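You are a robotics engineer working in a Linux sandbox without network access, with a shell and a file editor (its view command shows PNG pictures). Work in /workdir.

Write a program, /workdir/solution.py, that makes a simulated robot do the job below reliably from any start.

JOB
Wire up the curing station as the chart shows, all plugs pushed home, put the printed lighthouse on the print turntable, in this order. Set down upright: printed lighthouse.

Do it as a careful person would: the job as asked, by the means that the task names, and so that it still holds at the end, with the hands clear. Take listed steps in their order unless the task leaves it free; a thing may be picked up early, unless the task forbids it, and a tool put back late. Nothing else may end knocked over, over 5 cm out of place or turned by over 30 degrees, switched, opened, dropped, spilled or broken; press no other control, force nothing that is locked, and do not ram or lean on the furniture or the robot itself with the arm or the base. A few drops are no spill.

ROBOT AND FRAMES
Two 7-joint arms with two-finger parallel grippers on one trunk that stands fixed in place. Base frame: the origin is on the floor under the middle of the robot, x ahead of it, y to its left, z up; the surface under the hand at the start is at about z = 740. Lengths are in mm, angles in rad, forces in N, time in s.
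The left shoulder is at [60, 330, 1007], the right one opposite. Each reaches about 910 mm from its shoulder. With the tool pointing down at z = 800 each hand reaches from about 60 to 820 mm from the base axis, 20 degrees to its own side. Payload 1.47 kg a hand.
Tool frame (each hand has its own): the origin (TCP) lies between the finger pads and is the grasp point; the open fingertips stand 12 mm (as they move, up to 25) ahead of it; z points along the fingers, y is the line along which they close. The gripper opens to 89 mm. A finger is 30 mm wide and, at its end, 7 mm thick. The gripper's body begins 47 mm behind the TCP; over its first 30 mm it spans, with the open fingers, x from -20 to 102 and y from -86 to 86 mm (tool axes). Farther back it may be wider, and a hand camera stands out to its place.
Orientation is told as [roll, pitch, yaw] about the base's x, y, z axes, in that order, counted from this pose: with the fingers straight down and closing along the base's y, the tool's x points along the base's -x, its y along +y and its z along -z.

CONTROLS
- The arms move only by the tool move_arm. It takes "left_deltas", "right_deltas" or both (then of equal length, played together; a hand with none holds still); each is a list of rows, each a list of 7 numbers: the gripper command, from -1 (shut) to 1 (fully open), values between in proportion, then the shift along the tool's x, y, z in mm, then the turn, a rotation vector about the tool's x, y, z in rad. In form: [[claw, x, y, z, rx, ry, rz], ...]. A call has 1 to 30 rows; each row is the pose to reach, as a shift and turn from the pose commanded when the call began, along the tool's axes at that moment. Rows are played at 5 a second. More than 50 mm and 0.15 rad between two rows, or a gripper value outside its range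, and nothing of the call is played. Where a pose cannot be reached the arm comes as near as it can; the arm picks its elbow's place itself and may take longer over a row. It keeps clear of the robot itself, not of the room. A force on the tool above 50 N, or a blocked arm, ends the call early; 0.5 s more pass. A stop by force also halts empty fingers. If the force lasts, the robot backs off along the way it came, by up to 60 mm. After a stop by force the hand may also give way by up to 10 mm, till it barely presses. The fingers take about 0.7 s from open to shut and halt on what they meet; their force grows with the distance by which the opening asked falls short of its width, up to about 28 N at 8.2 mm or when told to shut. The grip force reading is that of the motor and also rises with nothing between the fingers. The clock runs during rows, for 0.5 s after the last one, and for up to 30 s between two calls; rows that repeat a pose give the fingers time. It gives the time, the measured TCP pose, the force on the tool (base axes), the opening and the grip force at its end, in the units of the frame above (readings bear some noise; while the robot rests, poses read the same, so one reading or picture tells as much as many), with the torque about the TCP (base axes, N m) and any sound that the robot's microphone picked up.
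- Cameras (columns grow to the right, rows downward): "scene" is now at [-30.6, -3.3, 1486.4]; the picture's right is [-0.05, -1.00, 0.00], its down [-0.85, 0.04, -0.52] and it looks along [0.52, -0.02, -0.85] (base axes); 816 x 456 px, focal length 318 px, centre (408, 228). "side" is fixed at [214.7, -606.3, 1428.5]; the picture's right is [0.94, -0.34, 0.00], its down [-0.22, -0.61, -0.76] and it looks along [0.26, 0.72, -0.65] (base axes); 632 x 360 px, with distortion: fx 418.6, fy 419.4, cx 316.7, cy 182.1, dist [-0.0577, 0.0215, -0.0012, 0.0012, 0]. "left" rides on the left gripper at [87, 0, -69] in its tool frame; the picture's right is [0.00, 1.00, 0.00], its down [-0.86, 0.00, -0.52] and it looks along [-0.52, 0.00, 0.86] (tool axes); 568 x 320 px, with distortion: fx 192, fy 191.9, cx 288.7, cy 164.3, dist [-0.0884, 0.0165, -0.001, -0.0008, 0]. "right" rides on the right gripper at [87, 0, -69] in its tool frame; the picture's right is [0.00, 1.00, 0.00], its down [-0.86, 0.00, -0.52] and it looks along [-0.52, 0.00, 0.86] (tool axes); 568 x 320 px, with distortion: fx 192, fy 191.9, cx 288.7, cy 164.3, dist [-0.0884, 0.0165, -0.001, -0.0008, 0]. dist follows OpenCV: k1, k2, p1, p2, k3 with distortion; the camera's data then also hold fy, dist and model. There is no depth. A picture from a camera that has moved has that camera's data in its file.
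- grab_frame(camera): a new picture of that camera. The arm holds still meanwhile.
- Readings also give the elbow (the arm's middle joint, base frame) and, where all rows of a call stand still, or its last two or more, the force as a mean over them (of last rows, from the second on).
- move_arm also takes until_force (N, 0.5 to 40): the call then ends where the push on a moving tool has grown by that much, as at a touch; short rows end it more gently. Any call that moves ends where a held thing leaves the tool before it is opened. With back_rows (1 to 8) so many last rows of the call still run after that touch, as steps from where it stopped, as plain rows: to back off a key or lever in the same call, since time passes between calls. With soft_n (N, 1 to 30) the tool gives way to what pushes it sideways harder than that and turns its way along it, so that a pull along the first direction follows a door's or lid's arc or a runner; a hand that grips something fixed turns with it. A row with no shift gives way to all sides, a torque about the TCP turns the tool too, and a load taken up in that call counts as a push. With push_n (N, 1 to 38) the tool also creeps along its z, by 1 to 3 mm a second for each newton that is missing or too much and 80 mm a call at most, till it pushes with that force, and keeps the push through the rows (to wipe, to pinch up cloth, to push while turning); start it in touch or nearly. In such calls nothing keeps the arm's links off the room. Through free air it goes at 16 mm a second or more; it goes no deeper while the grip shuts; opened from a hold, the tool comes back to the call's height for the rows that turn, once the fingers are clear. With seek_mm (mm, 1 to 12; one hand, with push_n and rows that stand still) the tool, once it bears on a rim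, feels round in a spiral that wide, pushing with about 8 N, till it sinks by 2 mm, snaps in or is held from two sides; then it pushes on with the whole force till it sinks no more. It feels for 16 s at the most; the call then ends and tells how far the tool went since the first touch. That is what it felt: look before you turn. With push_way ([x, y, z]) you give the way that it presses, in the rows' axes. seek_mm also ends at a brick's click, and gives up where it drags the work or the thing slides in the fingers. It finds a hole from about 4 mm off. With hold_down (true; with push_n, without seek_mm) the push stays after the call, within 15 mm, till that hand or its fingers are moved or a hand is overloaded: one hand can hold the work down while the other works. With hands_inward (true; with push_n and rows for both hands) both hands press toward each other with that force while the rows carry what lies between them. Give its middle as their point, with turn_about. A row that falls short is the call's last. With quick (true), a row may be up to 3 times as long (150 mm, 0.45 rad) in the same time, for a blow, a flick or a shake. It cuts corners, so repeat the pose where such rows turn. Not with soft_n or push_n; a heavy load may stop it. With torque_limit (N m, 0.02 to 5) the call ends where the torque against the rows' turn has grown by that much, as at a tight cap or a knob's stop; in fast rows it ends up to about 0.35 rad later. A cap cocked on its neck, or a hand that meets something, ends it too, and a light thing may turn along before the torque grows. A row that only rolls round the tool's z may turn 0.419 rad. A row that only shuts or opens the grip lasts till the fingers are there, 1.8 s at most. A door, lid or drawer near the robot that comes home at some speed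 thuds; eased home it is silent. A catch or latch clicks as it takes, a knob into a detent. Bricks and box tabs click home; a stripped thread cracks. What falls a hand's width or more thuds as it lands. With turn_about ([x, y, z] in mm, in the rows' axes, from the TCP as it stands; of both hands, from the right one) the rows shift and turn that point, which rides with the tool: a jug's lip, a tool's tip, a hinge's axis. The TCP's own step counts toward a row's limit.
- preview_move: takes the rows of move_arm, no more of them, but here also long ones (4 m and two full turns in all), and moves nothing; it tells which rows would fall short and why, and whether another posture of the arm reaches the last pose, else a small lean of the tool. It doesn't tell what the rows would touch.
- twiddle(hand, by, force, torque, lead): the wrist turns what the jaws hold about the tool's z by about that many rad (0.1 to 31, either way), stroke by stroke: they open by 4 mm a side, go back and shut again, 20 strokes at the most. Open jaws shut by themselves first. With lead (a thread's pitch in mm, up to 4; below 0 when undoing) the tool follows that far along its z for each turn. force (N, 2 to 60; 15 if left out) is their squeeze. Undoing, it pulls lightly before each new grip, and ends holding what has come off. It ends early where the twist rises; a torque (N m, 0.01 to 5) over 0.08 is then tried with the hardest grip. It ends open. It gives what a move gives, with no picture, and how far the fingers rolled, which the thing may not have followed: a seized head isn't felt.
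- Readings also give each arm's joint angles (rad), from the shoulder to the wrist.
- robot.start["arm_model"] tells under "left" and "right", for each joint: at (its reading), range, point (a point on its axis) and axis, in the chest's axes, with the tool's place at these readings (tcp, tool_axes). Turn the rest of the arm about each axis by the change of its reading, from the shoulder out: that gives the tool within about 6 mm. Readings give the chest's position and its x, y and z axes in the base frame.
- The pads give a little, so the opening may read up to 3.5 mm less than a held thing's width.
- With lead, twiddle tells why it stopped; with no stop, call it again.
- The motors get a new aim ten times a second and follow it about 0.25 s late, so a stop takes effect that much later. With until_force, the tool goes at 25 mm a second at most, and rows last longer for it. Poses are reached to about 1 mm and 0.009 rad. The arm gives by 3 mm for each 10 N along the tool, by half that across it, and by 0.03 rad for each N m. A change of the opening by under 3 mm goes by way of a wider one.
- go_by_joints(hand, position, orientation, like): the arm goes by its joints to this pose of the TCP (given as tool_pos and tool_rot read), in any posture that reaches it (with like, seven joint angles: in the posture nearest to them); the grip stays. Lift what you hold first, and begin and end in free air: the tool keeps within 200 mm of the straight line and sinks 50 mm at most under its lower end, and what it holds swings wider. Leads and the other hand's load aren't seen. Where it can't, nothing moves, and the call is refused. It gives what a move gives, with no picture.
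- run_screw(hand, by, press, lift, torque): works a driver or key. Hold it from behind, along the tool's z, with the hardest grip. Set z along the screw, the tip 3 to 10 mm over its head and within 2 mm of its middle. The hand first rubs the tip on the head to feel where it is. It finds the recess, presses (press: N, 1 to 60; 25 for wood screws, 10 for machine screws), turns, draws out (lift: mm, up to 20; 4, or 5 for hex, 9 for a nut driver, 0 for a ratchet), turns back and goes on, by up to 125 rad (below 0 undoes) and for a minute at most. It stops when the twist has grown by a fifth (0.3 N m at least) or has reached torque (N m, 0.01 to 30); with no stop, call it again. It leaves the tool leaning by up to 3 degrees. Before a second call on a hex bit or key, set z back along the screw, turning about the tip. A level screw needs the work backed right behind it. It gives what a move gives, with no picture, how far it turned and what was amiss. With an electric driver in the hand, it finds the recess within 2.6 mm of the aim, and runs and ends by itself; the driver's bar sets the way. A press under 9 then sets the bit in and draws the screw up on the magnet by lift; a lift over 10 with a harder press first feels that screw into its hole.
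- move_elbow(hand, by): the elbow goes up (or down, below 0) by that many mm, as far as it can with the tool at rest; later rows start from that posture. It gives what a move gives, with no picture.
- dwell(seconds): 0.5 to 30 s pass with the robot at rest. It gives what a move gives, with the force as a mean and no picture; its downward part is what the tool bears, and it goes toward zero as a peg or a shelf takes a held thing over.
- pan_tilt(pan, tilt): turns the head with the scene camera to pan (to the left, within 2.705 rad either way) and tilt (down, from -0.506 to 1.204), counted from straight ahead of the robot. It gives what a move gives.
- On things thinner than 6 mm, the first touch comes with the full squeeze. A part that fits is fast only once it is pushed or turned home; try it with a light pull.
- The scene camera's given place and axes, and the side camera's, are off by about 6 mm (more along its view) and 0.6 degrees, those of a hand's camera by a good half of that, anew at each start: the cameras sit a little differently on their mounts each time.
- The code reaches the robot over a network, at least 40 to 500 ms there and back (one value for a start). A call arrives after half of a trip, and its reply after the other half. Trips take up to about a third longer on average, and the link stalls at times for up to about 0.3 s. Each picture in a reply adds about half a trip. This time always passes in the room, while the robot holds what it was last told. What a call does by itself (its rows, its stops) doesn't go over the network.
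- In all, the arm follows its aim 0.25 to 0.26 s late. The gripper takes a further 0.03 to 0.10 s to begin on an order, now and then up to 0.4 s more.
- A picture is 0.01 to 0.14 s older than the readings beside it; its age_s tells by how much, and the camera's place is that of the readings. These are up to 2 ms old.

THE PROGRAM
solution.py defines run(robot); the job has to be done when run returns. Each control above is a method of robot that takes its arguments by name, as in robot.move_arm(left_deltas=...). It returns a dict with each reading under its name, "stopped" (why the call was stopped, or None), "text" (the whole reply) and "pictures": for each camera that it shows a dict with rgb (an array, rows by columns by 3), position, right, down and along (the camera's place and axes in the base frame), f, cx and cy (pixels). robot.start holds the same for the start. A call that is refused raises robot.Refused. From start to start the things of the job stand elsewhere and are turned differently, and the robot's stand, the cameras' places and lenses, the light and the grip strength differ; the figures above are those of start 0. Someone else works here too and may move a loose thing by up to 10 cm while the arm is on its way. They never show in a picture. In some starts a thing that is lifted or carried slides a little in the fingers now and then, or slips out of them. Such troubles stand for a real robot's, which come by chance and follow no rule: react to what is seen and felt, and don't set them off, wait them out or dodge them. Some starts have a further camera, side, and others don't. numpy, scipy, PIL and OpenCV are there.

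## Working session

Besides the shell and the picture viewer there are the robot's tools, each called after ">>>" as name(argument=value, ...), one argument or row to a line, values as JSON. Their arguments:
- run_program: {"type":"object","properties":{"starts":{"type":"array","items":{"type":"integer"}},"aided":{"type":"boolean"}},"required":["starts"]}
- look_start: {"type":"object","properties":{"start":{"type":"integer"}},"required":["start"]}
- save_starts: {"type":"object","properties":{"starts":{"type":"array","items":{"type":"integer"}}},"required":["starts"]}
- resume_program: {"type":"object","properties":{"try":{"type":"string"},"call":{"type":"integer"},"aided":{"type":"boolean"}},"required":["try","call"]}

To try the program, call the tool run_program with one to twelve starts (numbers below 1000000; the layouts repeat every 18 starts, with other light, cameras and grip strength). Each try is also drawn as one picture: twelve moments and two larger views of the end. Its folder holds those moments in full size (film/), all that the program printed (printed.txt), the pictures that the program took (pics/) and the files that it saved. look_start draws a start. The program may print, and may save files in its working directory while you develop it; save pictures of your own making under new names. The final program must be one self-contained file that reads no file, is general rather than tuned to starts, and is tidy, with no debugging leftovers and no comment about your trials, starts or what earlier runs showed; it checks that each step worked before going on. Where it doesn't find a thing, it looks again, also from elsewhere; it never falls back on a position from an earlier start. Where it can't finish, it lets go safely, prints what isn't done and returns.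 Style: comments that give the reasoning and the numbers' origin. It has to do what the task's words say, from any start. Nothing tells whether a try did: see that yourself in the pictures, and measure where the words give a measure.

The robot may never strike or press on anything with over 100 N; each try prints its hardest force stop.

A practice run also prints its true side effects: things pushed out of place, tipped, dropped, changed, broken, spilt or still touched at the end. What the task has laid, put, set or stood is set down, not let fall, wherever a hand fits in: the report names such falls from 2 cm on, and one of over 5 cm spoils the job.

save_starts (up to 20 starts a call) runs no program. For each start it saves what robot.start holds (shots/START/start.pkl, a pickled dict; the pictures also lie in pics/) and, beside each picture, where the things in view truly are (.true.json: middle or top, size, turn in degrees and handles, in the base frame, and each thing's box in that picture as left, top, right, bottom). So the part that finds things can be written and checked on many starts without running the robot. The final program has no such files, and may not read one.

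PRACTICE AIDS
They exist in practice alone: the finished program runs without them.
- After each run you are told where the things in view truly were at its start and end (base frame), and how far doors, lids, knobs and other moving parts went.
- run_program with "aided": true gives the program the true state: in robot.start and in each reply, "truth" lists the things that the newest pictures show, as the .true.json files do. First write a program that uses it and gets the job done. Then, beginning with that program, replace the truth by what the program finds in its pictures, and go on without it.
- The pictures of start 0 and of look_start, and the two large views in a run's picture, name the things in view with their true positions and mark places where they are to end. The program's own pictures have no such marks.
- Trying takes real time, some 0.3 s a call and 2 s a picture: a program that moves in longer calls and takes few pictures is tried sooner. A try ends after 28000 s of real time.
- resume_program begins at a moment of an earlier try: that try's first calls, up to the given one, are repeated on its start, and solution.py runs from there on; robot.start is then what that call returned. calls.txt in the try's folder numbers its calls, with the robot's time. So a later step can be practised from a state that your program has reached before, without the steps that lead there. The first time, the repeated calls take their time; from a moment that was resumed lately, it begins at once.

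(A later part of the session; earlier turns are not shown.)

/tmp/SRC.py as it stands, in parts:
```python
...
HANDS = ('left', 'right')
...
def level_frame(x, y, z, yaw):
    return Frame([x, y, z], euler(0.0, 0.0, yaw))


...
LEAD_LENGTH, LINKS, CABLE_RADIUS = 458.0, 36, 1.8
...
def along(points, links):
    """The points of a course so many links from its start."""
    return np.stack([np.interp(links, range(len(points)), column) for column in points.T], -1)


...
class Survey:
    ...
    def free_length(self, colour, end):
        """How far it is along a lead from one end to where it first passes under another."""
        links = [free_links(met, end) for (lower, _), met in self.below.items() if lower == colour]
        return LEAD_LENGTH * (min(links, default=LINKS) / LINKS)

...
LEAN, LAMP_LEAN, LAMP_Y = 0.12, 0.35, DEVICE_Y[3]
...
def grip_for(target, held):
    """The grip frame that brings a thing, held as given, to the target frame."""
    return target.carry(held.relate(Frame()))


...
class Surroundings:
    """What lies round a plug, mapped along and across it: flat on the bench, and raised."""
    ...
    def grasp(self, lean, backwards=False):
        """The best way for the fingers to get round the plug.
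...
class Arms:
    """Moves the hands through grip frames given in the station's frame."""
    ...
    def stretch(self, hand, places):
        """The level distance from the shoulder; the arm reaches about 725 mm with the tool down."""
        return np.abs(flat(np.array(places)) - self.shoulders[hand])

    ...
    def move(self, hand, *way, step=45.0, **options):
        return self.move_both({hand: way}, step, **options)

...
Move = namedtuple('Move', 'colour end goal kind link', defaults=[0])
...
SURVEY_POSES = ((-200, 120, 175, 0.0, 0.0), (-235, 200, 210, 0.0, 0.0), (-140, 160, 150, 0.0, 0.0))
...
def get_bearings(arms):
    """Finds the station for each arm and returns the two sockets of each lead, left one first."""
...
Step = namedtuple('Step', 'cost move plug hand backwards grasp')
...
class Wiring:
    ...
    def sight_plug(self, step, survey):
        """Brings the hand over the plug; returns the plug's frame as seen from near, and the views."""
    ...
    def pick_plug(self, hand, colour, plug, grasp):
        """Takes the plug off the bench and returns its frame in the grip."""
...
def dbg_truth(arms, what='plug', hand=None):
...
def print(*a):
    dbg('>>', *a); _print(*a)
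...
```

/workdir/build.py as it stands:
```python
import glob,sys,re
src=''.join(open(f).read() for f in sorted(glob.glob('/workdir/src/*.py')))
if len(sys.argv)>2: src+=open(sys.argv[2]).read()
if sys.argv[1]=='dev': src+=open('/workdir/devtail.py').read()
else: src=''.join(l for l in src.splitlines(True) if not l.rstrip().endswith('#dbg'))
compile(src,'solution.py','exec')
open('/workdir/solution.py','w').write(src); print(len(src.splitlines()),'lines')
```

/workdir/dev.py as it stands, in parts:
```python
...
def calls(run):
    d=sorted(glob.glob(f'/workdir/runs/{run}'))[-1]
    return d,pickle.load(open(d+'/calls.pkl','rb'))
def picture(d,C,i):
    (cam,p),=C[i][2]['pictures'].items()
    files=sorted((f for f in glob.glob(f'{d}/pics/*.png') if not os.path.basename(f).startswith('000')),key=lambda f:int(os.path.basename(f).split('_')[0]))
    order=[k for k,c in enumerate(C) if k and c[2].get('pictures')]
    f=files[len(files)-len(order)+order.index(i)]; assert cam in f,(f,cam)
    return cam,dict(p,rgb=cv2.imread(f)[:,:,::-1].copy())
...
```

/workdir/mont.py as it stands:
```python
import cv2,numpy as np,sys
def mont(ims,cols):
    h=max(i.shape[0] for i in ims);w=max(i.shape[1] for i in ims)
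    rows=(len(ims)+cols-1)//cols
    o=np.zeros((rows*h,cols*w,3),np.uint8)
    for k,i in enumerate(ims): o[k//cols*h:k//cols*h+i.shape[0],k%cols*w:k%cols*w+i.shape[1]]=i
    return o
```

```bash
cd /workdir && cat src/b_view.py src/d_shapes.py src/e_bench.py
```

```text
# ---------------------------------------------------------------- pictures
class View:
    """One picture with its camera, told in the station's frame."""

    def __init__(self, picture, station=Frame(), mount=np.zeros(6)):
        self.rgb = picture['rgb']
        u, _, v = np.linalg.svd(np.array([picture['right'], picture['down'], picture['along']]).T)
        self.given = Frame(picture['position'], u @ v)
        self.focal = np.array([picture['f'], picture.get('fy', picture['f'])], float)
        self.centre = np.array([picture['cx'], picture['cy']], float)
        self.dist = np.array(picture.get('dist', np.zeros(5)), float)
        self._maps = {}
        self.place_in(station, mount)

    def place_in(self, station, mount=np.zeros(6)):
        """The mount (shift, rotation vector) corrects the camera's given pose."""
        self.camera = station.relate(self.given.nudged(mount))

    def project(self, points):
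        """Pixels of points; those behind or far beside the camera fall off the picture."""
        local = self.camera.inner(points)
        depth = np.maximum(local[..., 2], 1e-3)
        x, y = np.clip(local[..., 0] / depth, -3, 3), np.clip(local[..., 1] / depth, -3, 3)
        k1, k2, p1, p2, k3 = self.dist
        r2 = x * x + y * y
        gain = 1 + r2 * (k1 + r2 * (k2 + r2 * k3))
        bent = np.stack([x * gain + 2 * p1 * x * y + p2 * (r2 + 2 * x * x),
                         y * gain + 2 * p2 * x * y + p1 * (r2 + 2 * y * y)], -1)
        return bent * self.focal + self.centre

    def scale_at(self, point):
        """Pixels per mm."""
        return self.focal[0] / max(self.camera.inner(point)[2], 20.0)

    def at_pixels(self, image, pixels, outside=0.0, how=cv2.INTER_LINEAR):
        flat = pixels.reshape(-1, pixels.shape[-2], 2).astype(np.float32)
        values = cv2.remap(image, flat, None, how, borderMode=cv2.BORDER_CONSTANT, borderValue=(outside,) * 3)
        return values.reshape(pixels.shape[:-1] + image.shape[2:])

    def at_points(self, image, points, outside=0.0, how=cv2.INTER_LINEAR):
        return self.at_pixels(image, self.project(points), outside, how)

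    @property
    def balanced(self):
        """The picture scaled so that its grey parts (bench, boxes, wall) are about (1, 1, 1)."""
        if 'balanced' not in self._maps:
            rgb = self.rgb.astype(np.float32)
            pixels = rgb[::3, ::3].reshape(-1, 3)
            pixels = pixels[pixels.max(1) > 0.5 * np.percentile(pixels.max(1), 80)]
            white = np.median(pixels, 0)
            for spread in (0.2, 0.08):
                scaled = pixels / white
                white = np.median(pixels[np.ptp(scaled, axis=1) < spread * scaled.max(1)], 0)
            self._maps['balanced'] = rgb / white
        return self._maps['balanced']

    def colour(self, name):
        """How much of each pixel has this colour: about 1 on a lit plug, 0 on grey and black."""
        if name not in self._maps:
            hue, full, gate = COLOURS[name]
            r, g, b = np.moveaxis(self.balanced, -1, 0)
            along = ((r - (g + b) / 2) + 0.866j * (g - b)) * np.exp(-1j * np.radians(hue))
            # Faint pixels have a noisy hue, so the gate has a little room of its own there.
            excess = np.abs(along.imag) - np.tan(np.radians(gate)) * along.real - 0.02
            share = np.maximum(along.real, 0) / full * np.clip(1 - excess / 0.04, 0, 1)
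            self._maps[name] = share.astype(np.float32)
        return self._maps[name]

    def hidden(self, name):
        """1 where a thing of this colour would not show.

        That is behind the black fingers or another colour, and before a device's coloured ring.
        """
        if ('hidden', name) not in self._maps:
            others = np.max([self.colour(other) for other in COLOURS if other != name], 0)
            cover = (others > 0.3) | ((self.balanced.max(2) < 0.3) & (self.colour(name) < 0.1))
            cover = (ndimage.binary_dilation(cover, np.ones((3, 3))) & (self.colour(name) < 0.5)).astype(np.float32)
            for y in DEVICE_Y:
                self.paint(cover, ring_at(y) + turned_part((0.0, RING_RADIUS + 1.5)), 1.0)
            self._maps['hidden', name] = cover
        return self._maps['hidden', name]

    def paint(self, image, points, value):
        """Fills the outline of the points' hull, and one more pixel around it."""
        if self.camera.inner(points)[:, 2].min() > 20.0:
            outline = cv2.convexHull(np.round(self.project(points)).astype(np.int32))
            cv2.fillConvexPoly(image, outline, value)
            cv2.polylines(image, [outline], True, value, 2)


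def grid(origin, row_axis, rows, column_axis, columns):
    """Points origin + row * row_axis + column * column_axis, as an array of rows by columns."""
    return (np.asarray(origin, float) + np.asarray(rows)[:, None, None] * np.asarray(row_axis)
            + np.asarray(columns)[None, :, None] * np.asarray(column_axis))


def peak_of(scores):
    """Row, column (to a fraction of a cell) and height of the highest score."""
    row, column = np.unravel_index(np.argmax(scores), scores.shape)
    place = [float(row), float(column)]
    for axis, (index, line) in enumerate(((row, scores[:, column]), (column, scores[row]))):
        if 0 < index < len(line) - 1:
            before, here, after = line[index - 1:index + 2]
            place[axis] += 0.5 * (before - after) / min(before - 2 * here + after, -1e-9)
    return place[0], place[1], float(scores[row, column])


# ---------------------------------------------------------------- shapes fitted to pictures
def rounded_box(half, radius):
    """Points whose hull is a box with rounded edges."""
    ways = [way for way in itertools.product((0, 1), repeat=3) if any(way)]
    corner = np.array([np.array(half) - radius + radius * np.array(way) / norm(way) for way in ways])
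    return np.concatenate([corner * signs for signs in itertools.product((-1, 1), repeat=3)])


def turned_part(*profile):
    """Points whose hull is a solid of revolution about x, from pairs of x and radius."""
    angles = np.linspace(0, 2 * np.pi, 14, endpoint=False)
    return np.array([[x, radius * np.cos(a), radius * np.sin(a)] for x, radius in profile for a in angles])


class Shape:
    """Convex parts in a thing's own frame.  A tail is drawn, but its surroundings are not judged."""

    def __init__(self, parts, tail=()):
        self.parts, self.drawn = list(parts), list(parts) + list(tail)


# A plug's frame: origin in the middle of its body, x towards the pin.  Behind the body come the
# tapered strain relief and the cable.  The grey pin does not show against the bench.
PLUG_HALF_LENGTH, PLUG_HALF_WIDTH, PIN_TIP = 13.0, 7.0, 24.0
PLUG = Shape([rounded_box((PLUG_HALF_LENGTH, PLUG_HALF_WIDTH, PLUG_HALF_WIDTH), 2.0),
              turned_part((-13.0, 4.0), (-24.0, 2.5))], [turned_part((-24.0, 1.8), (-40.0, 1.8))])


# The lighthouse's frame: origin under its base, x up its axis.  Base, tower, gallery and roof.
TOWER = Shape([turned_part((0.0, 16.0), (6.0, 16.0)), turned_part((6.0, 12.0), (36.0, 9.5)),
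               turned_part((35.0, 10.0), (39.0, 13.0), (43.0, 13.0)), turned_part((50.0, 9.0), (60.0, 0.5))])
UPRIGHT = euler(0.0, -np.pi / 2, 0.0)


def depth_inside(view, parts, frame, pixels):
    """How many px each pixel lies inside the outline of the parts (below 0: outside)."""
    depths = []
    for part in parts:
        corners = view.project(frame.outer(part))
        corners = corners[cv2.convexHull(corners.astype(np.float32), returnPoints=False).ravel()]
        edges = np.roll(corners, -1, 0) - corners
        normals = edges[:, ::-1] * (-1, 1) / np.maximum(np.linalg.norm(edges, axis=1), 1e-9)[:, None]
        depths.append((pixels @ normals.T - (corners * normals).sum(1)).min(1))
    return np.max(depths, 0)


class Patch:
    """The pixels of a view on and around a thing, without those where it may be hidden."""

    def __init__(self, view, colour, shape, frame, margin):
        self.view, self.shape = view, shape
        self.scale = view.scale_at(frame.place)
        reach = margin * self.scale + 1.0
        corners = view.project(frame.outer(np.concatenate(shape.parts)))
        size = np.array(view.rgb.shape[1::-1])
        low = np.clip(corners.min(0) - reach, 0, size).astype(int)
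        high = np.clip(corners.max(0) + reach + 1, 0, size).astype(int)
        pixels = np.mgrid[low[0]:high[0], low[1]:high[1]].reshape(2, -1).T
        pixels = pixels[view.hidden(colour)[pixels[:, 1], pixels[:, 0]] == 0]
        self.pixels = pixels[depth_inside(view, shape.parts, frame, pixels) > -reach]
        rows, columns = self.pixels[:, 1], self.pixels[:, 0]
        amount = view.colour(colour)[rows, columns]
        purity = amount / np.maximum(view.balanced[rows, columns].max(1), 0.15)
        lit, pure = np.percentile([amount, purity], 92, axis=1) if len(amount) else (1.0, 1.0)
        # Side faces have about 0.6 of the lit faces' colour; in deep shade only its purity is left.
        self.seen = np.maximum(amount / (0.65 * np.clip(lit, 0.5, 1.1)), (purity / max(pure, 0.8) - 0.5) / 0.35).clip(0, 1)
        self.area = cv2.contourArea(cv2.convexHull(corners.astype(np.float32)))

    def drawn(self, frame):
        depth = depth_inside(self.view, self.shape.drawn, frame, self.pixels)
        return 0.5 + 0.5 * np.tanh((depth + 0.2) / 1.1)     # the lens blurs edges by about 1 px


def likeness(views, colour, shape, frame):
    """Near 1 where the shape is filled with the colour and has none around it in the worst view."""
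    scores = []
    for view in views:
        patch = Patch(view, colour, shape, frame, 4.0)
        drawn = patch.drawn(frame)
        if drawn.sum() > 0.3 * patch.area > 0:
            inside, outside = np.maximum(drawn - 0.5, 0), np.maximum(0.2 - drawn, 0)
            scores.append(inside @ patch.seen / (inside.sum() + 1e-9) - 0.7 * outside @ patch.seen / (outside.sum() + 1e-9))
    return float(min(scores, default=0.0))


def fit_shape(views, colour, shape, start, spread, margins=(6.0, 3.5)):
    """The frame near start whose outline fits the views best.

    spread tells how far it may shift (mm) and turn (rad) along its own axes; 0 holds it.
    """
    free = np.diag(np.array(spread, float))[np.array(spread) > 0]
    found = np.zeros(len(free))
    for margin in margins:
        patches = [Patch(view, colour, shape, start.nudged(found @ free), margin) for view in views]

        def misses(x):
            trial = start.nudged(x @ free)
            return np.concatenate([patch.drawn(trial) - patch.seen for patch in patches] + [0.7 * x])

        # An offset keeps the solver's steps and its first trust region from shrinking near zero.
        found = least_squares(lambda x: misses(x - 1.0), found + 1.0, diff_step=0.01, xtol=2e-3, ftol=1e-3,
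                              max_nfev=20).x - 1.0
    return start.nudged(found @ free)


# ---------------------------------------------------------------- what lies on the bench
CELL, BENCH_EDGE = 2.0, -322.0
BENCH_XS, BENCH_YS = np.arange(-380.0, 0.0, CELL), np.arange(-440.0, 440.0, CELL)


def bench_level(z):
    return grid(z * UP, AHEAD, BENCH_XS, LEFT, BENCH_YS)


def agreed(views, colours, points, without=None):
    """For each colour, how well all views that see the points agree that it is there.

    A plug's frame given as without is left out.
    """
    shares, hidden = [], []
    for view in views:
        pixels = view.project(points)
        blank = np.zeros(view.rgb.shape[:2], np.float32)
        for part in PLUG.parts if without is not None else ():
            view.paint(blank, without.outer(part), 1.0)
        shares.append([view.at_pixels(view.colour(name), pixels) for name in colours])
        hidden.append([view.at_pixels(np.maximum(view.hidden(name), blank), pixels, 1.0) for name in colours])
    shares, hidden = np.array(shares), np.array(hidden)
    return np.minimum(np.maximum(shares, hidden).min(0), (shares * (1 - hidden)).max(0))


def blobs(layers, heights, blur, count):
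    """The middles of the thickest patches in maps of one colour at several heights."""
    # One view alone cannot tell the height, so the lowest is preferred.
    scores = np.array([cv2.GaussianBlur(layer, None, blur / CELL) - 0.003 * z for layer, z in zip(layers, heights)])
    best = scores.max(0)
    rows, columns = np.nonzero((best == ndimage.maximum_filter(best, 11)) & (best > 0.2))
    peaks = sorted(zip(rows, columns), key=lambda cell: -best[cell])[:count]
    return [np.array([BENCH_XS[row], BENCH_YS[column], heights[scores[:, row, column].argmax()]])
            for row, column in peaks]


def plug_near(views, colour, place):
    """The plug that best explains a blob, and its likeness."""
    yaws = np.radians(np.arange(-180.0, 180.0, 20.0))
    rough = np.array([likeness(views, colour, PLUG, level_frame(*place, yaw)) for yaw in yaws])
    if rough.max() < 0.3:
        return None, 0.0
    # The body looks the same from both ends; after the fit the strain relief tells them apart.
    fits = [fit_shape(views, colour, PLUG, level_frame(*place, yaws[rough.argmax()] + turn), (6, 6, 3, 0, 0.1, 0.3))
            for turn in (0.0, np.pi)]
    return max(((fit, likeness(views, colour, PLUG, fit)) for fit in fits), key=lambda pair: pair[1])


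def seat(y, out=0.0):
    """The frame of a plug that is this far out of home; at home its body is 1 mm off the front."""
    return Frame([-PLUG_HALF_LENGTH - 1.0 - out, y, PIN_Z])


def room_on_bench(views):
    """For each cell of the bench, the distance to the nearest thing that is not plain grey."""
    points = bench_level(3.0)
    taken = []
    for view in views:
        odd = (np.ptp(view.balanced, axis=2) > 0.17) | (view.balanced.max(2) < 0.3)
        taken.append(view.at_points(odd.astype(np.float32), points, 1.0) > 0.3)
    return CELL * ndimage.distance_transform_edt(~np.all(taken, 0))


def find_tower(views):
    """The lighthouse's frame, standing or lying, or None."""
    heights = (15.0, 28.0)
    layers = [agreed(views, ['purple'], bench_level(z))[0] for z in heights]
    fits = []
    for x, y, _ in blobs(layers, heights, 7.0, 2):
        fits.append(fit_shape(views, 'purple', TOWER, Frame([x, y, 0.0], UPRIGHT), (0, 15, 15, 0, 0, 0), (14, 8, 4)))
        if likeness(views, 'purple', TOWER, fits[-1]) > 0.78:
            break
        # Lying, it rests on the rims of its base and its gallery.
        lying = [level_frame(x, y, 14.5, yaw).nudged([-24.0, 0, 1.5, 0, 0.07, 0]) for yaw in np.arange(0, 6.2, 0.52)]
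        lying.sort(key=lambda frame: -likeness(views, 'purple', TOWER, frame))
        fits += [fit_shape(views, 'purple', TOWER, frame, (12, 12, 0, 0, 0, 0.3), (10, 4)) for frame in lying[:3]]
    scores = [likeness(views, 'purple', TOWER, fit) for fit in fits]
    dbg('   tower', [(fit, round(score, 2)) for fit, score in zip(fits, scores)])  #dbg
    return fits[np.argmax(scores)] if max(scores, default=0.0) > 0.62 else None
```

```bash
cd /workdir && cat > e1.py <<'E'

def run(robot):
    arms = Arms(robot)
    w = Wiring(arms, get_bearings(arms))
    survey = w.survey(SURVEY_POSES[0])
    woven = {c for (a, b), m in survey.below.items() if m.sign.size and survey.below[b, a].sign.size for c in (a, b)}
    opts = [(survey.free_length(c, e) - 100 * Surroundings(survey.views, survey.plugs[c][e]).grasp(LEAN).cost, c, e) for c in woven for e in (0, 1)]
    _, colour, end = max(opts); print(opts)
    plug = survey.plugs[colour][end]
    hand = min(HANDS, key=lambda h: arms.stretch(h, plug.place)); other = HANDS[1 - HANDS.index(hand)]
    step = Step(0, Move(colour, end, None, 'carry'), plug, hand, False, Surroundings(survey.views, plug).grasp(LEAN))
    plug, views = w.sight_plug(step, survey)
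    held = w.pick_plug(hand, colour, plug, Surroundings(views, plug).grasp(LEAN))
    pin = along(survey.courses[colour], abs(survey.free_length(colour, end) * LINKS / LEAD_LENGTH - end * LINKS))
    robot.pan_tilt(pan=0.0, tilt=0.95)
    def go(x, y, z, yaw=0.):
        arms.move(hand, grip_for(level_frame(x, y, z, yaw), held), step=15., until_force=4.0); robot.grab_frame(camera='scene'); dbg_truth(arms)
    x, y = pin[:2]
    go(plug.place[0] - 40, plug.place[1], 130, plug.yaw)
    for z in (200, 260, 320, 370, 420, 470): go(x + 20, y, z)
    go(-120, y, 470)
E
python3 build.py dev e1.py
```

```text
1814 lines
```

>>> run_program(
  starts=[11,1,7],
  aided=true,
)

```text
start 11: the program ran to its end; ended at 91 s after 50 calls; force stops 0; side effects: cure green lead b is still touched; picture: runs/014_start11/film.png
truly, at the start (base frame, mm): red lead middle [312.0, -28.0, 744.0]; red plug middle [429.0, 30.0, 747.0], turned -79.0 degrees; red plug middle [420.0, -38.0, 747.0], turned -69.0 degrees; green lead middle [264.0, -92.0, 745.0]; green plug middle [382.0, -119.0, 747.0], turned -119.0 degrees; green plug middle [349.0, -178.0, 747.0], turned -122.0 degrees; blue lead middle [353.0, 197.0, 743.0]; blue plug middle [457.0, 259.0, 747.0], turned -75.0 degrees; blue plug middle [473.0, 195.0, 747.0], turned -75.0 degrees; yellow lead middle [340.0, -92.0, 754.0]; yellow plug middle [451.0, -84.0, 749.0], turned -102.0 degrees; yellow plug middle [457.0, -134.0, 750.0], turned -106.0 degrees; printed lighthouse middle [390.0, 290.0, 770.0], turned -68.0 degrees; print turntable top [576.0, -205.0, 816.0], turned -90.0 degrees; long mould wall middle [411.0, -495.0, 773.0], turned -90.0 degrees; long mould wall middle [457.0, -495.0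, 773.0], turned -90.0 degrees
truly, at the end (base frame, mm): red lead middle [312.0, -30.0, 743.0]; red plug middle [429.0, 31.0, 747.0], turned -74.0 degrees; red plug middle [421.0, -42.0, 747.0], turned -70.0 degrees; green lead middle [345.0, -81.0, 1036.0]; green plug middle [330.0, -66.0, 825.0], turned 56.0 degrees; green plug middle [413.0, -76.0, 1210.0], turned -90.0 degrees; blue lead middle [353.0, 197.0, 743.0]; blue plug middle [457.0, 259.0, 747.0], turned -75.0 degrees; blue plug middle [473.0, 195.0, 747.0], turned -75.0 degrees; yellow lead middle [340.0, -89.0, 746.0]; yellow plug middle [451.0, -81.0, 747.0], turned -108.0 degrees; yellow plug middle [456.0, -134.0, 747.0], turned -99.0 degrees; printed lighthouse middle [390.0, 290.0, 770.0], turned -68.0 degrees; print turntable top [576.0, -205.0, 816.0], turned -90.0 degrees; enamel pot middle [278.0, 430.0, 761.0], turned -90.0 degrees; enamel pot middle [273.0, 510.0, 761.0], turned -90.0 degrees
[(np.float64(234.76091055000362), 'red', 0), (np.float64(56.92967805574517), 'red', 1), (np.float64(98.05091508906546), 'yellow', 0), (np.float64(274.9490849109346), 'yellow', 1), (np.float64(-199.00624399132334), 'green', 0), (np.float64(350.67857111294484), 'green', 1)]
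cpu 11 s, calls 51

start 1: the program ran to its end; ended at 84 s after 50 calls; force stops 0; side effects: cure red lead a is still touched; picture: runs/014_start1/film.png
truly, at the start (base frame, mm): red lead middle [423.0, 17.0, 744.0]; red plug middle [514.0, 78.0, 747.0], turned -57.0 degrees; red plug middle [549.0, 23.0, 747.0], turned -57.0 degrees; green lead middle [379.0, -183.0, 743.0]; green plug middle [500.0, -179.0, 747.0], turned -104.0 degrees; green plug middle [484.0, -243.0, 747.0], turned -104.0 degrees; blue lead middle [287.0, 150.0, 743.0]; blue plug middle [397.0, 198.0, 747.0], turned -82.0 degrees; blue plug middle [406.0, 133.0, 747.0], turned -82.0 degrees; yellow lead middle [364.0, -1.0, 743.0]; yellow plug middle [483.0, -20.0, 747.0], turned -115.0 degrees; yellow plug middle [455.0, -80.0, 747.0], turned -115.0 degrees; printed lighthouse middle [501.0, 272.0, 770.0], turned -73.0 degrees; print turntable top [626.0, -205.0, 816.0], turned -90.0 degrees; short mould wall middle [415.0, -495.0, 773.0], turned -90.0 degrees; long mould wall middle [461.0, -495.0, 773.0], turned -90.0 degrees
truly, at the end (base frame, mm): red lead middle [403.0, 13.0, 1033.0]; red plug middle [464.0, 0.0, 1209.0], turned -90.0 degrees; red plug middle [396.0, -2.0, 822.0], turned 118.0 degrees; green lead middle [379.0, -183.0, 743.0]; green plug middle [500.0, -179.0, 747.0], turned -104.0 degrees; green plug middle [484.0, -243.0, 747.0], turned -104.0 degrees; blue lead middle [287.0, 150.0, 743.0]; blue plug middle [397.0, 198.0, 747.0], turned -82.0 degrees; blue plug middle [406.0, 133.0, 747.0], turned -82.0 degrees; yellow lead middle [368.0, 14.0, 743.0]; yellow plug middle [476.0, -18.0, 747.0], turned -130.0 degrees; yellow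 plug middle [455.0, -79.0, 747.0], turned -122.0 degrees; printed lighthouse middle [501.0, 272.0, 770.0], turned -73.0 degrees; print turntable top [626.0, -205.0, 816.0], turned -90.0 degrees; short mould wall middle [369.0, -495.0, 773.0], turned -90.0 degrees; short mould wall middle [415.0, -495.0, 773.0], turned -90.0 degrees
[(np.float64(40.824056603146744), 'yellow', 0), (np.float64(317.1759433968533), 'yellow', 1), (np.float64(332.2632070378268), 'red', 0), (np.float64(125.73679296217317), 'red', 1)]
cpu 12 s, calls 51

start 7: the program ran to its end; ended at 94 s after 50 calls; force stops 0; side effects: cure blue lead a is still touched; picture: runs/014_start7/film.png
truly, at the start (base frame, mm): red lead middle [362.0, 139.0, 744.0]; red plug middle [473.0, 92.0, 747.0], turned -129.0 degrees; red plug middle [431.0, 40.0, 747.0], turned -129.0 degrees; green lead middle [286.0, -257.0, 743.0]; green plug middle [391.0, -198.0, 747.0], turned -76.0 degrees; green plug middle [407.0, -262.0, 747.0], turned -76.0 degrees; blue lead middle [353.0, 124.0, 745.0]; blue plug middle [434.0, 211.0, 747.0], turned -59.0 degrees; blue plug middle [470.0, 158.0, 748.0], turned -58.0 degrees; yellow lead middle [346.0, -32.0, 743.0]; yellow plug middle [460.0, -72.0, 747.0], turned -126.0 degrees; yellow plug middle [421.0, -126.0, 747.0], turned -126.0 degrees; printed lighthouse middle [415.0, 328.0, 770.0], turned 93.0 degrees; print turntable top [576.0, -205.0, 816.0], turned -90.0 degrees; red tape gun middle [462.0, 449.0, 769.0], turned 10.0 degrees; enamel pot middle [278.0, 430.0, 761.0], turned -90.0 degrees
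truly, at the end (base frame, mm): red lead middle [372.0, 152.0, 760.0]; red plug middle [479.0, 99.0, 747.0], turned 163.0 degrees; red plug middle [437.0, 60.0, 748.0], turned -54.0 degrees; green lead middle [286.0, -257.0, 743.0]; green plug middle [391.0, -198.0, 747.0], turned -76.0 degrees; green plug middle [407.0, -262.0, 747.0], turned -76.0 degrees; blue lead middle [348.0, 100.0, 1037.0]; blue plug middle [414.0, 94.0, 1211.0], turned -90.0 degrees; blue plug middle [343.0, 87.0, 824.0], turned 116.0 degrees; yellow lead middle [346.0, -32.0, 743.0]; yellow plug middle [460.0, -72.0, 747.0], turned -126.0 degrees; yellow plug middle [421.0, -126.0, 747.0], turned -126.0 degrees; printed lighthouse middle [415.0, 328.0, 770.0], turned 93.0 degrees; print turntable top [576.0, -205.0, 816.0], turned -90.0 degrees; short mould wall middle [319.0, -495.0, 773.0], turned -90.0 degrees; short mould wall middle [365.0, -495.0, 773.0], turned -90.0 degrees
[(np.float64(322.3119008499246), 'blue', 0), (np.float64(135.6880991500754), 'blue', 1), (np.float64(74.614364782664), 'red', 0), (np.float64(167.1204590978384), 'red', 1)]
cpu 11 s, calls 51
```

```bash
cd /workdir && grep -v PIC runs/014_start7/dbg.txt | tail -17 | cut -c1-220; python3 - <<'E'
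from dev import *
ims=[]
for run in ('014_start11','014_start7'):
    d,C=calls(run); idx=[i for i,c in enumerate(C) if i and 'scene' in (c[2].get('pictures') or {})][1:]
    for i in idx:
        cam,p=picture(d,C,i); ims.append(cv2.resize(p['rgb'][20:400,230:600,::-1],None,fx=1.0,fy=1.0))
cv2.imwrite('v/s.png',mont(ims,4))
E
```

```text
     #33 t59 l to (-106.5 242.6 50.8 y31 r7) -> (-105.6 242.5 50.3 y31 r7) F [0.6, 0.4, -0.4] gap 13.9   
     #35 t66 l to (-144.8 242.6 149.8 y31 r7) -> (-144.8 242.1 149.4 y31 r7) F [-0.2, 0.4, -0.5] gap 13.9 {'until_force': 4.0}  
      TRUE r(-60.7 126.3 8.4 y-39 r0) r(-102.8 74.4 8.4 y-39 r1) g(-143.1 -163.6 8.4 y14 r0) g(-127.2 -227.6 8.4 y14 r0) b(-138.5 247.4 131.4 y31 r0) b(-62.6 191.3 10.4 y32 r0) y(-73.9 -37.7 8.4 y-36 r0) y(-113.0 -91.6 8
     #37 t73 l to (-153.8 127.9 219.8 y0 r7) -> (-155.0 128.5 221.7 y-0 r7) F [0.4, 0.2, -0.3] gap 13.9 {'until_force': 4.0}  
      TRUE r(-60.7 126.3 8.4 y-39 r0) r(-102.8 74.4 8.4 y-39 r1) g(-143.1 -163.6 8.4 y14 r0) g(-127.2 -227.6 8.4 y14 r0) b(-147.7 129.4 203.4 y-0 r0) b(-57.6 182.3 8.4 y-62 r1) y(-73.9 -37.7 8.4 y-36 r0) y(-113.0 -91.6 8
     #39 t77 l to (-153.8 127.9 279.8 y0 r7) -> (-152.8 127.5 280.1 y-0 r7) F [-0.2, -0.4, 0.4] gap 13.9 {'until_force': 4.0}  
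      TRUE r(-60.7 126.3 8.4 y-39 r0) r(-102.8 74.4 8.4 y-39 r1) g(-143.1 -163.6 8.4 y14 r0) g(-127.2 -227.6 8.4 y14 r0) b(-145.7 127.4 261.4 y-0 r0) b(-57.6 182.3 8.4 y-64 r2) y(-73.9 -37.7 8.4 y-36 r0) y(-113.0 -91.6 8
     #41 t80 l to (-153.8 127.9 339.8 y0 r7) -> (-154.0 127.3 338.7 y0 r7) F [0.0, 0.3, -0.6] gap 13.9 {'until_force': 4.0}  
      TRUE r(-52.7 135.3 8.4 y-40 r0) r(-96.8 89.4 13.4 y31 r23) g(-143.1 -163.6 8.4 y14 r0) g(-127.2 -227.6 8.4 y14 r0) b(-146.7 128.4 320.4 y1 r0) b(-69.6 176.3 11.4 y-70 r14) y(-73.9 -37.7 8.4 y-36 r0) y(-113.0 -91.6 
     #43 t84 l to (-153.8 127.9 389.8 y0 r7) -> (-154.3 128.3 390.8 y-0 r7) F [-0.3, -0.7, 0.0] gap 13.9 {'until_force': 4.0}  
      TRUE r(-52.7 135.3 8.4 y-97 r0) r(-95.7 93.4 14.4 y21 r27) g(-143.1 -163.6 8.4 y14 r0) g(-127.2 -227.6 8.4 y14 r0) b(-147.7 129.4 372.4 y-0 r0) b(-100.6 167.4 18.4 y-140 r40) y(-73.9 -37.7 8.4 y-36 r0) y(-113.0 -91
     #45 t88 l to (-153.8 127.9 439.8 y0 r7) -> (-153.7 127.6 439.5 y-0 r7) F [0.5, -0.5, -0.2] gap 13.9 {'until_force': 4.0}  
      TRUE r(-54.7 133.3 8.4 y-30 r0) r(-99.7 95.4 13.4 y44 r23) g(-143.1 -163.6 8.4 y14 r0) g(-127.2 -227.6 8.4 y14 r0) b(-145.7 128.4 421.4 y-0 r0) b(-167.7 154.5 33.4 y-140 r82) y(-73.9 -37.7 8.4 y-36 r0) y(-113.0 -91
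     #47 t91 l to (-153.8 127.9 489.8 y0 r7) -> (-154.4 128.9 489.1 y-0 r7) F [-0.1, 0.0, -0.1] gap 13.9 {'until_force': 4.0}  
      TRUE r(-54.7 133.3 8.4 y-107 r0) r(-96.7 94.4 9.4 y36 r3) g(-143.1 -163.6 8.4 y14 r0) g(-127.2 -227.6 8.4 y14 r0) b(-146.7 129.4 470.4 y-0 r0) b(-199.7 127.5 84.4 y-153 r85) y(-73.9 -37.7 8.4 y-36 r0) y(-113.0 -91.
     #49 t94 l to (-127.1 127.9 489.8 y0 r7) -> (-127.2 127.9 490.4 y-0 r7) F [-0.2, -0.8, -1.5] gap 13.9 {'until_force': 4.0}  
      TRUE r(-54.7 133.3 8.4 y-107 r0) r(-96.7 94.4 9.4 y36 r3) g(-143.1 -163.6 8.4 y14 r0) g(-127.2 -227.6 8.4 y14 r0) b(-119.7 128.4 472.4 y-0 r0) b(-192.7 121.5 86.4 y-155 r89) y(-73.9 -37.7 8.4 y-36 r0) y(-113.0 -91.
```

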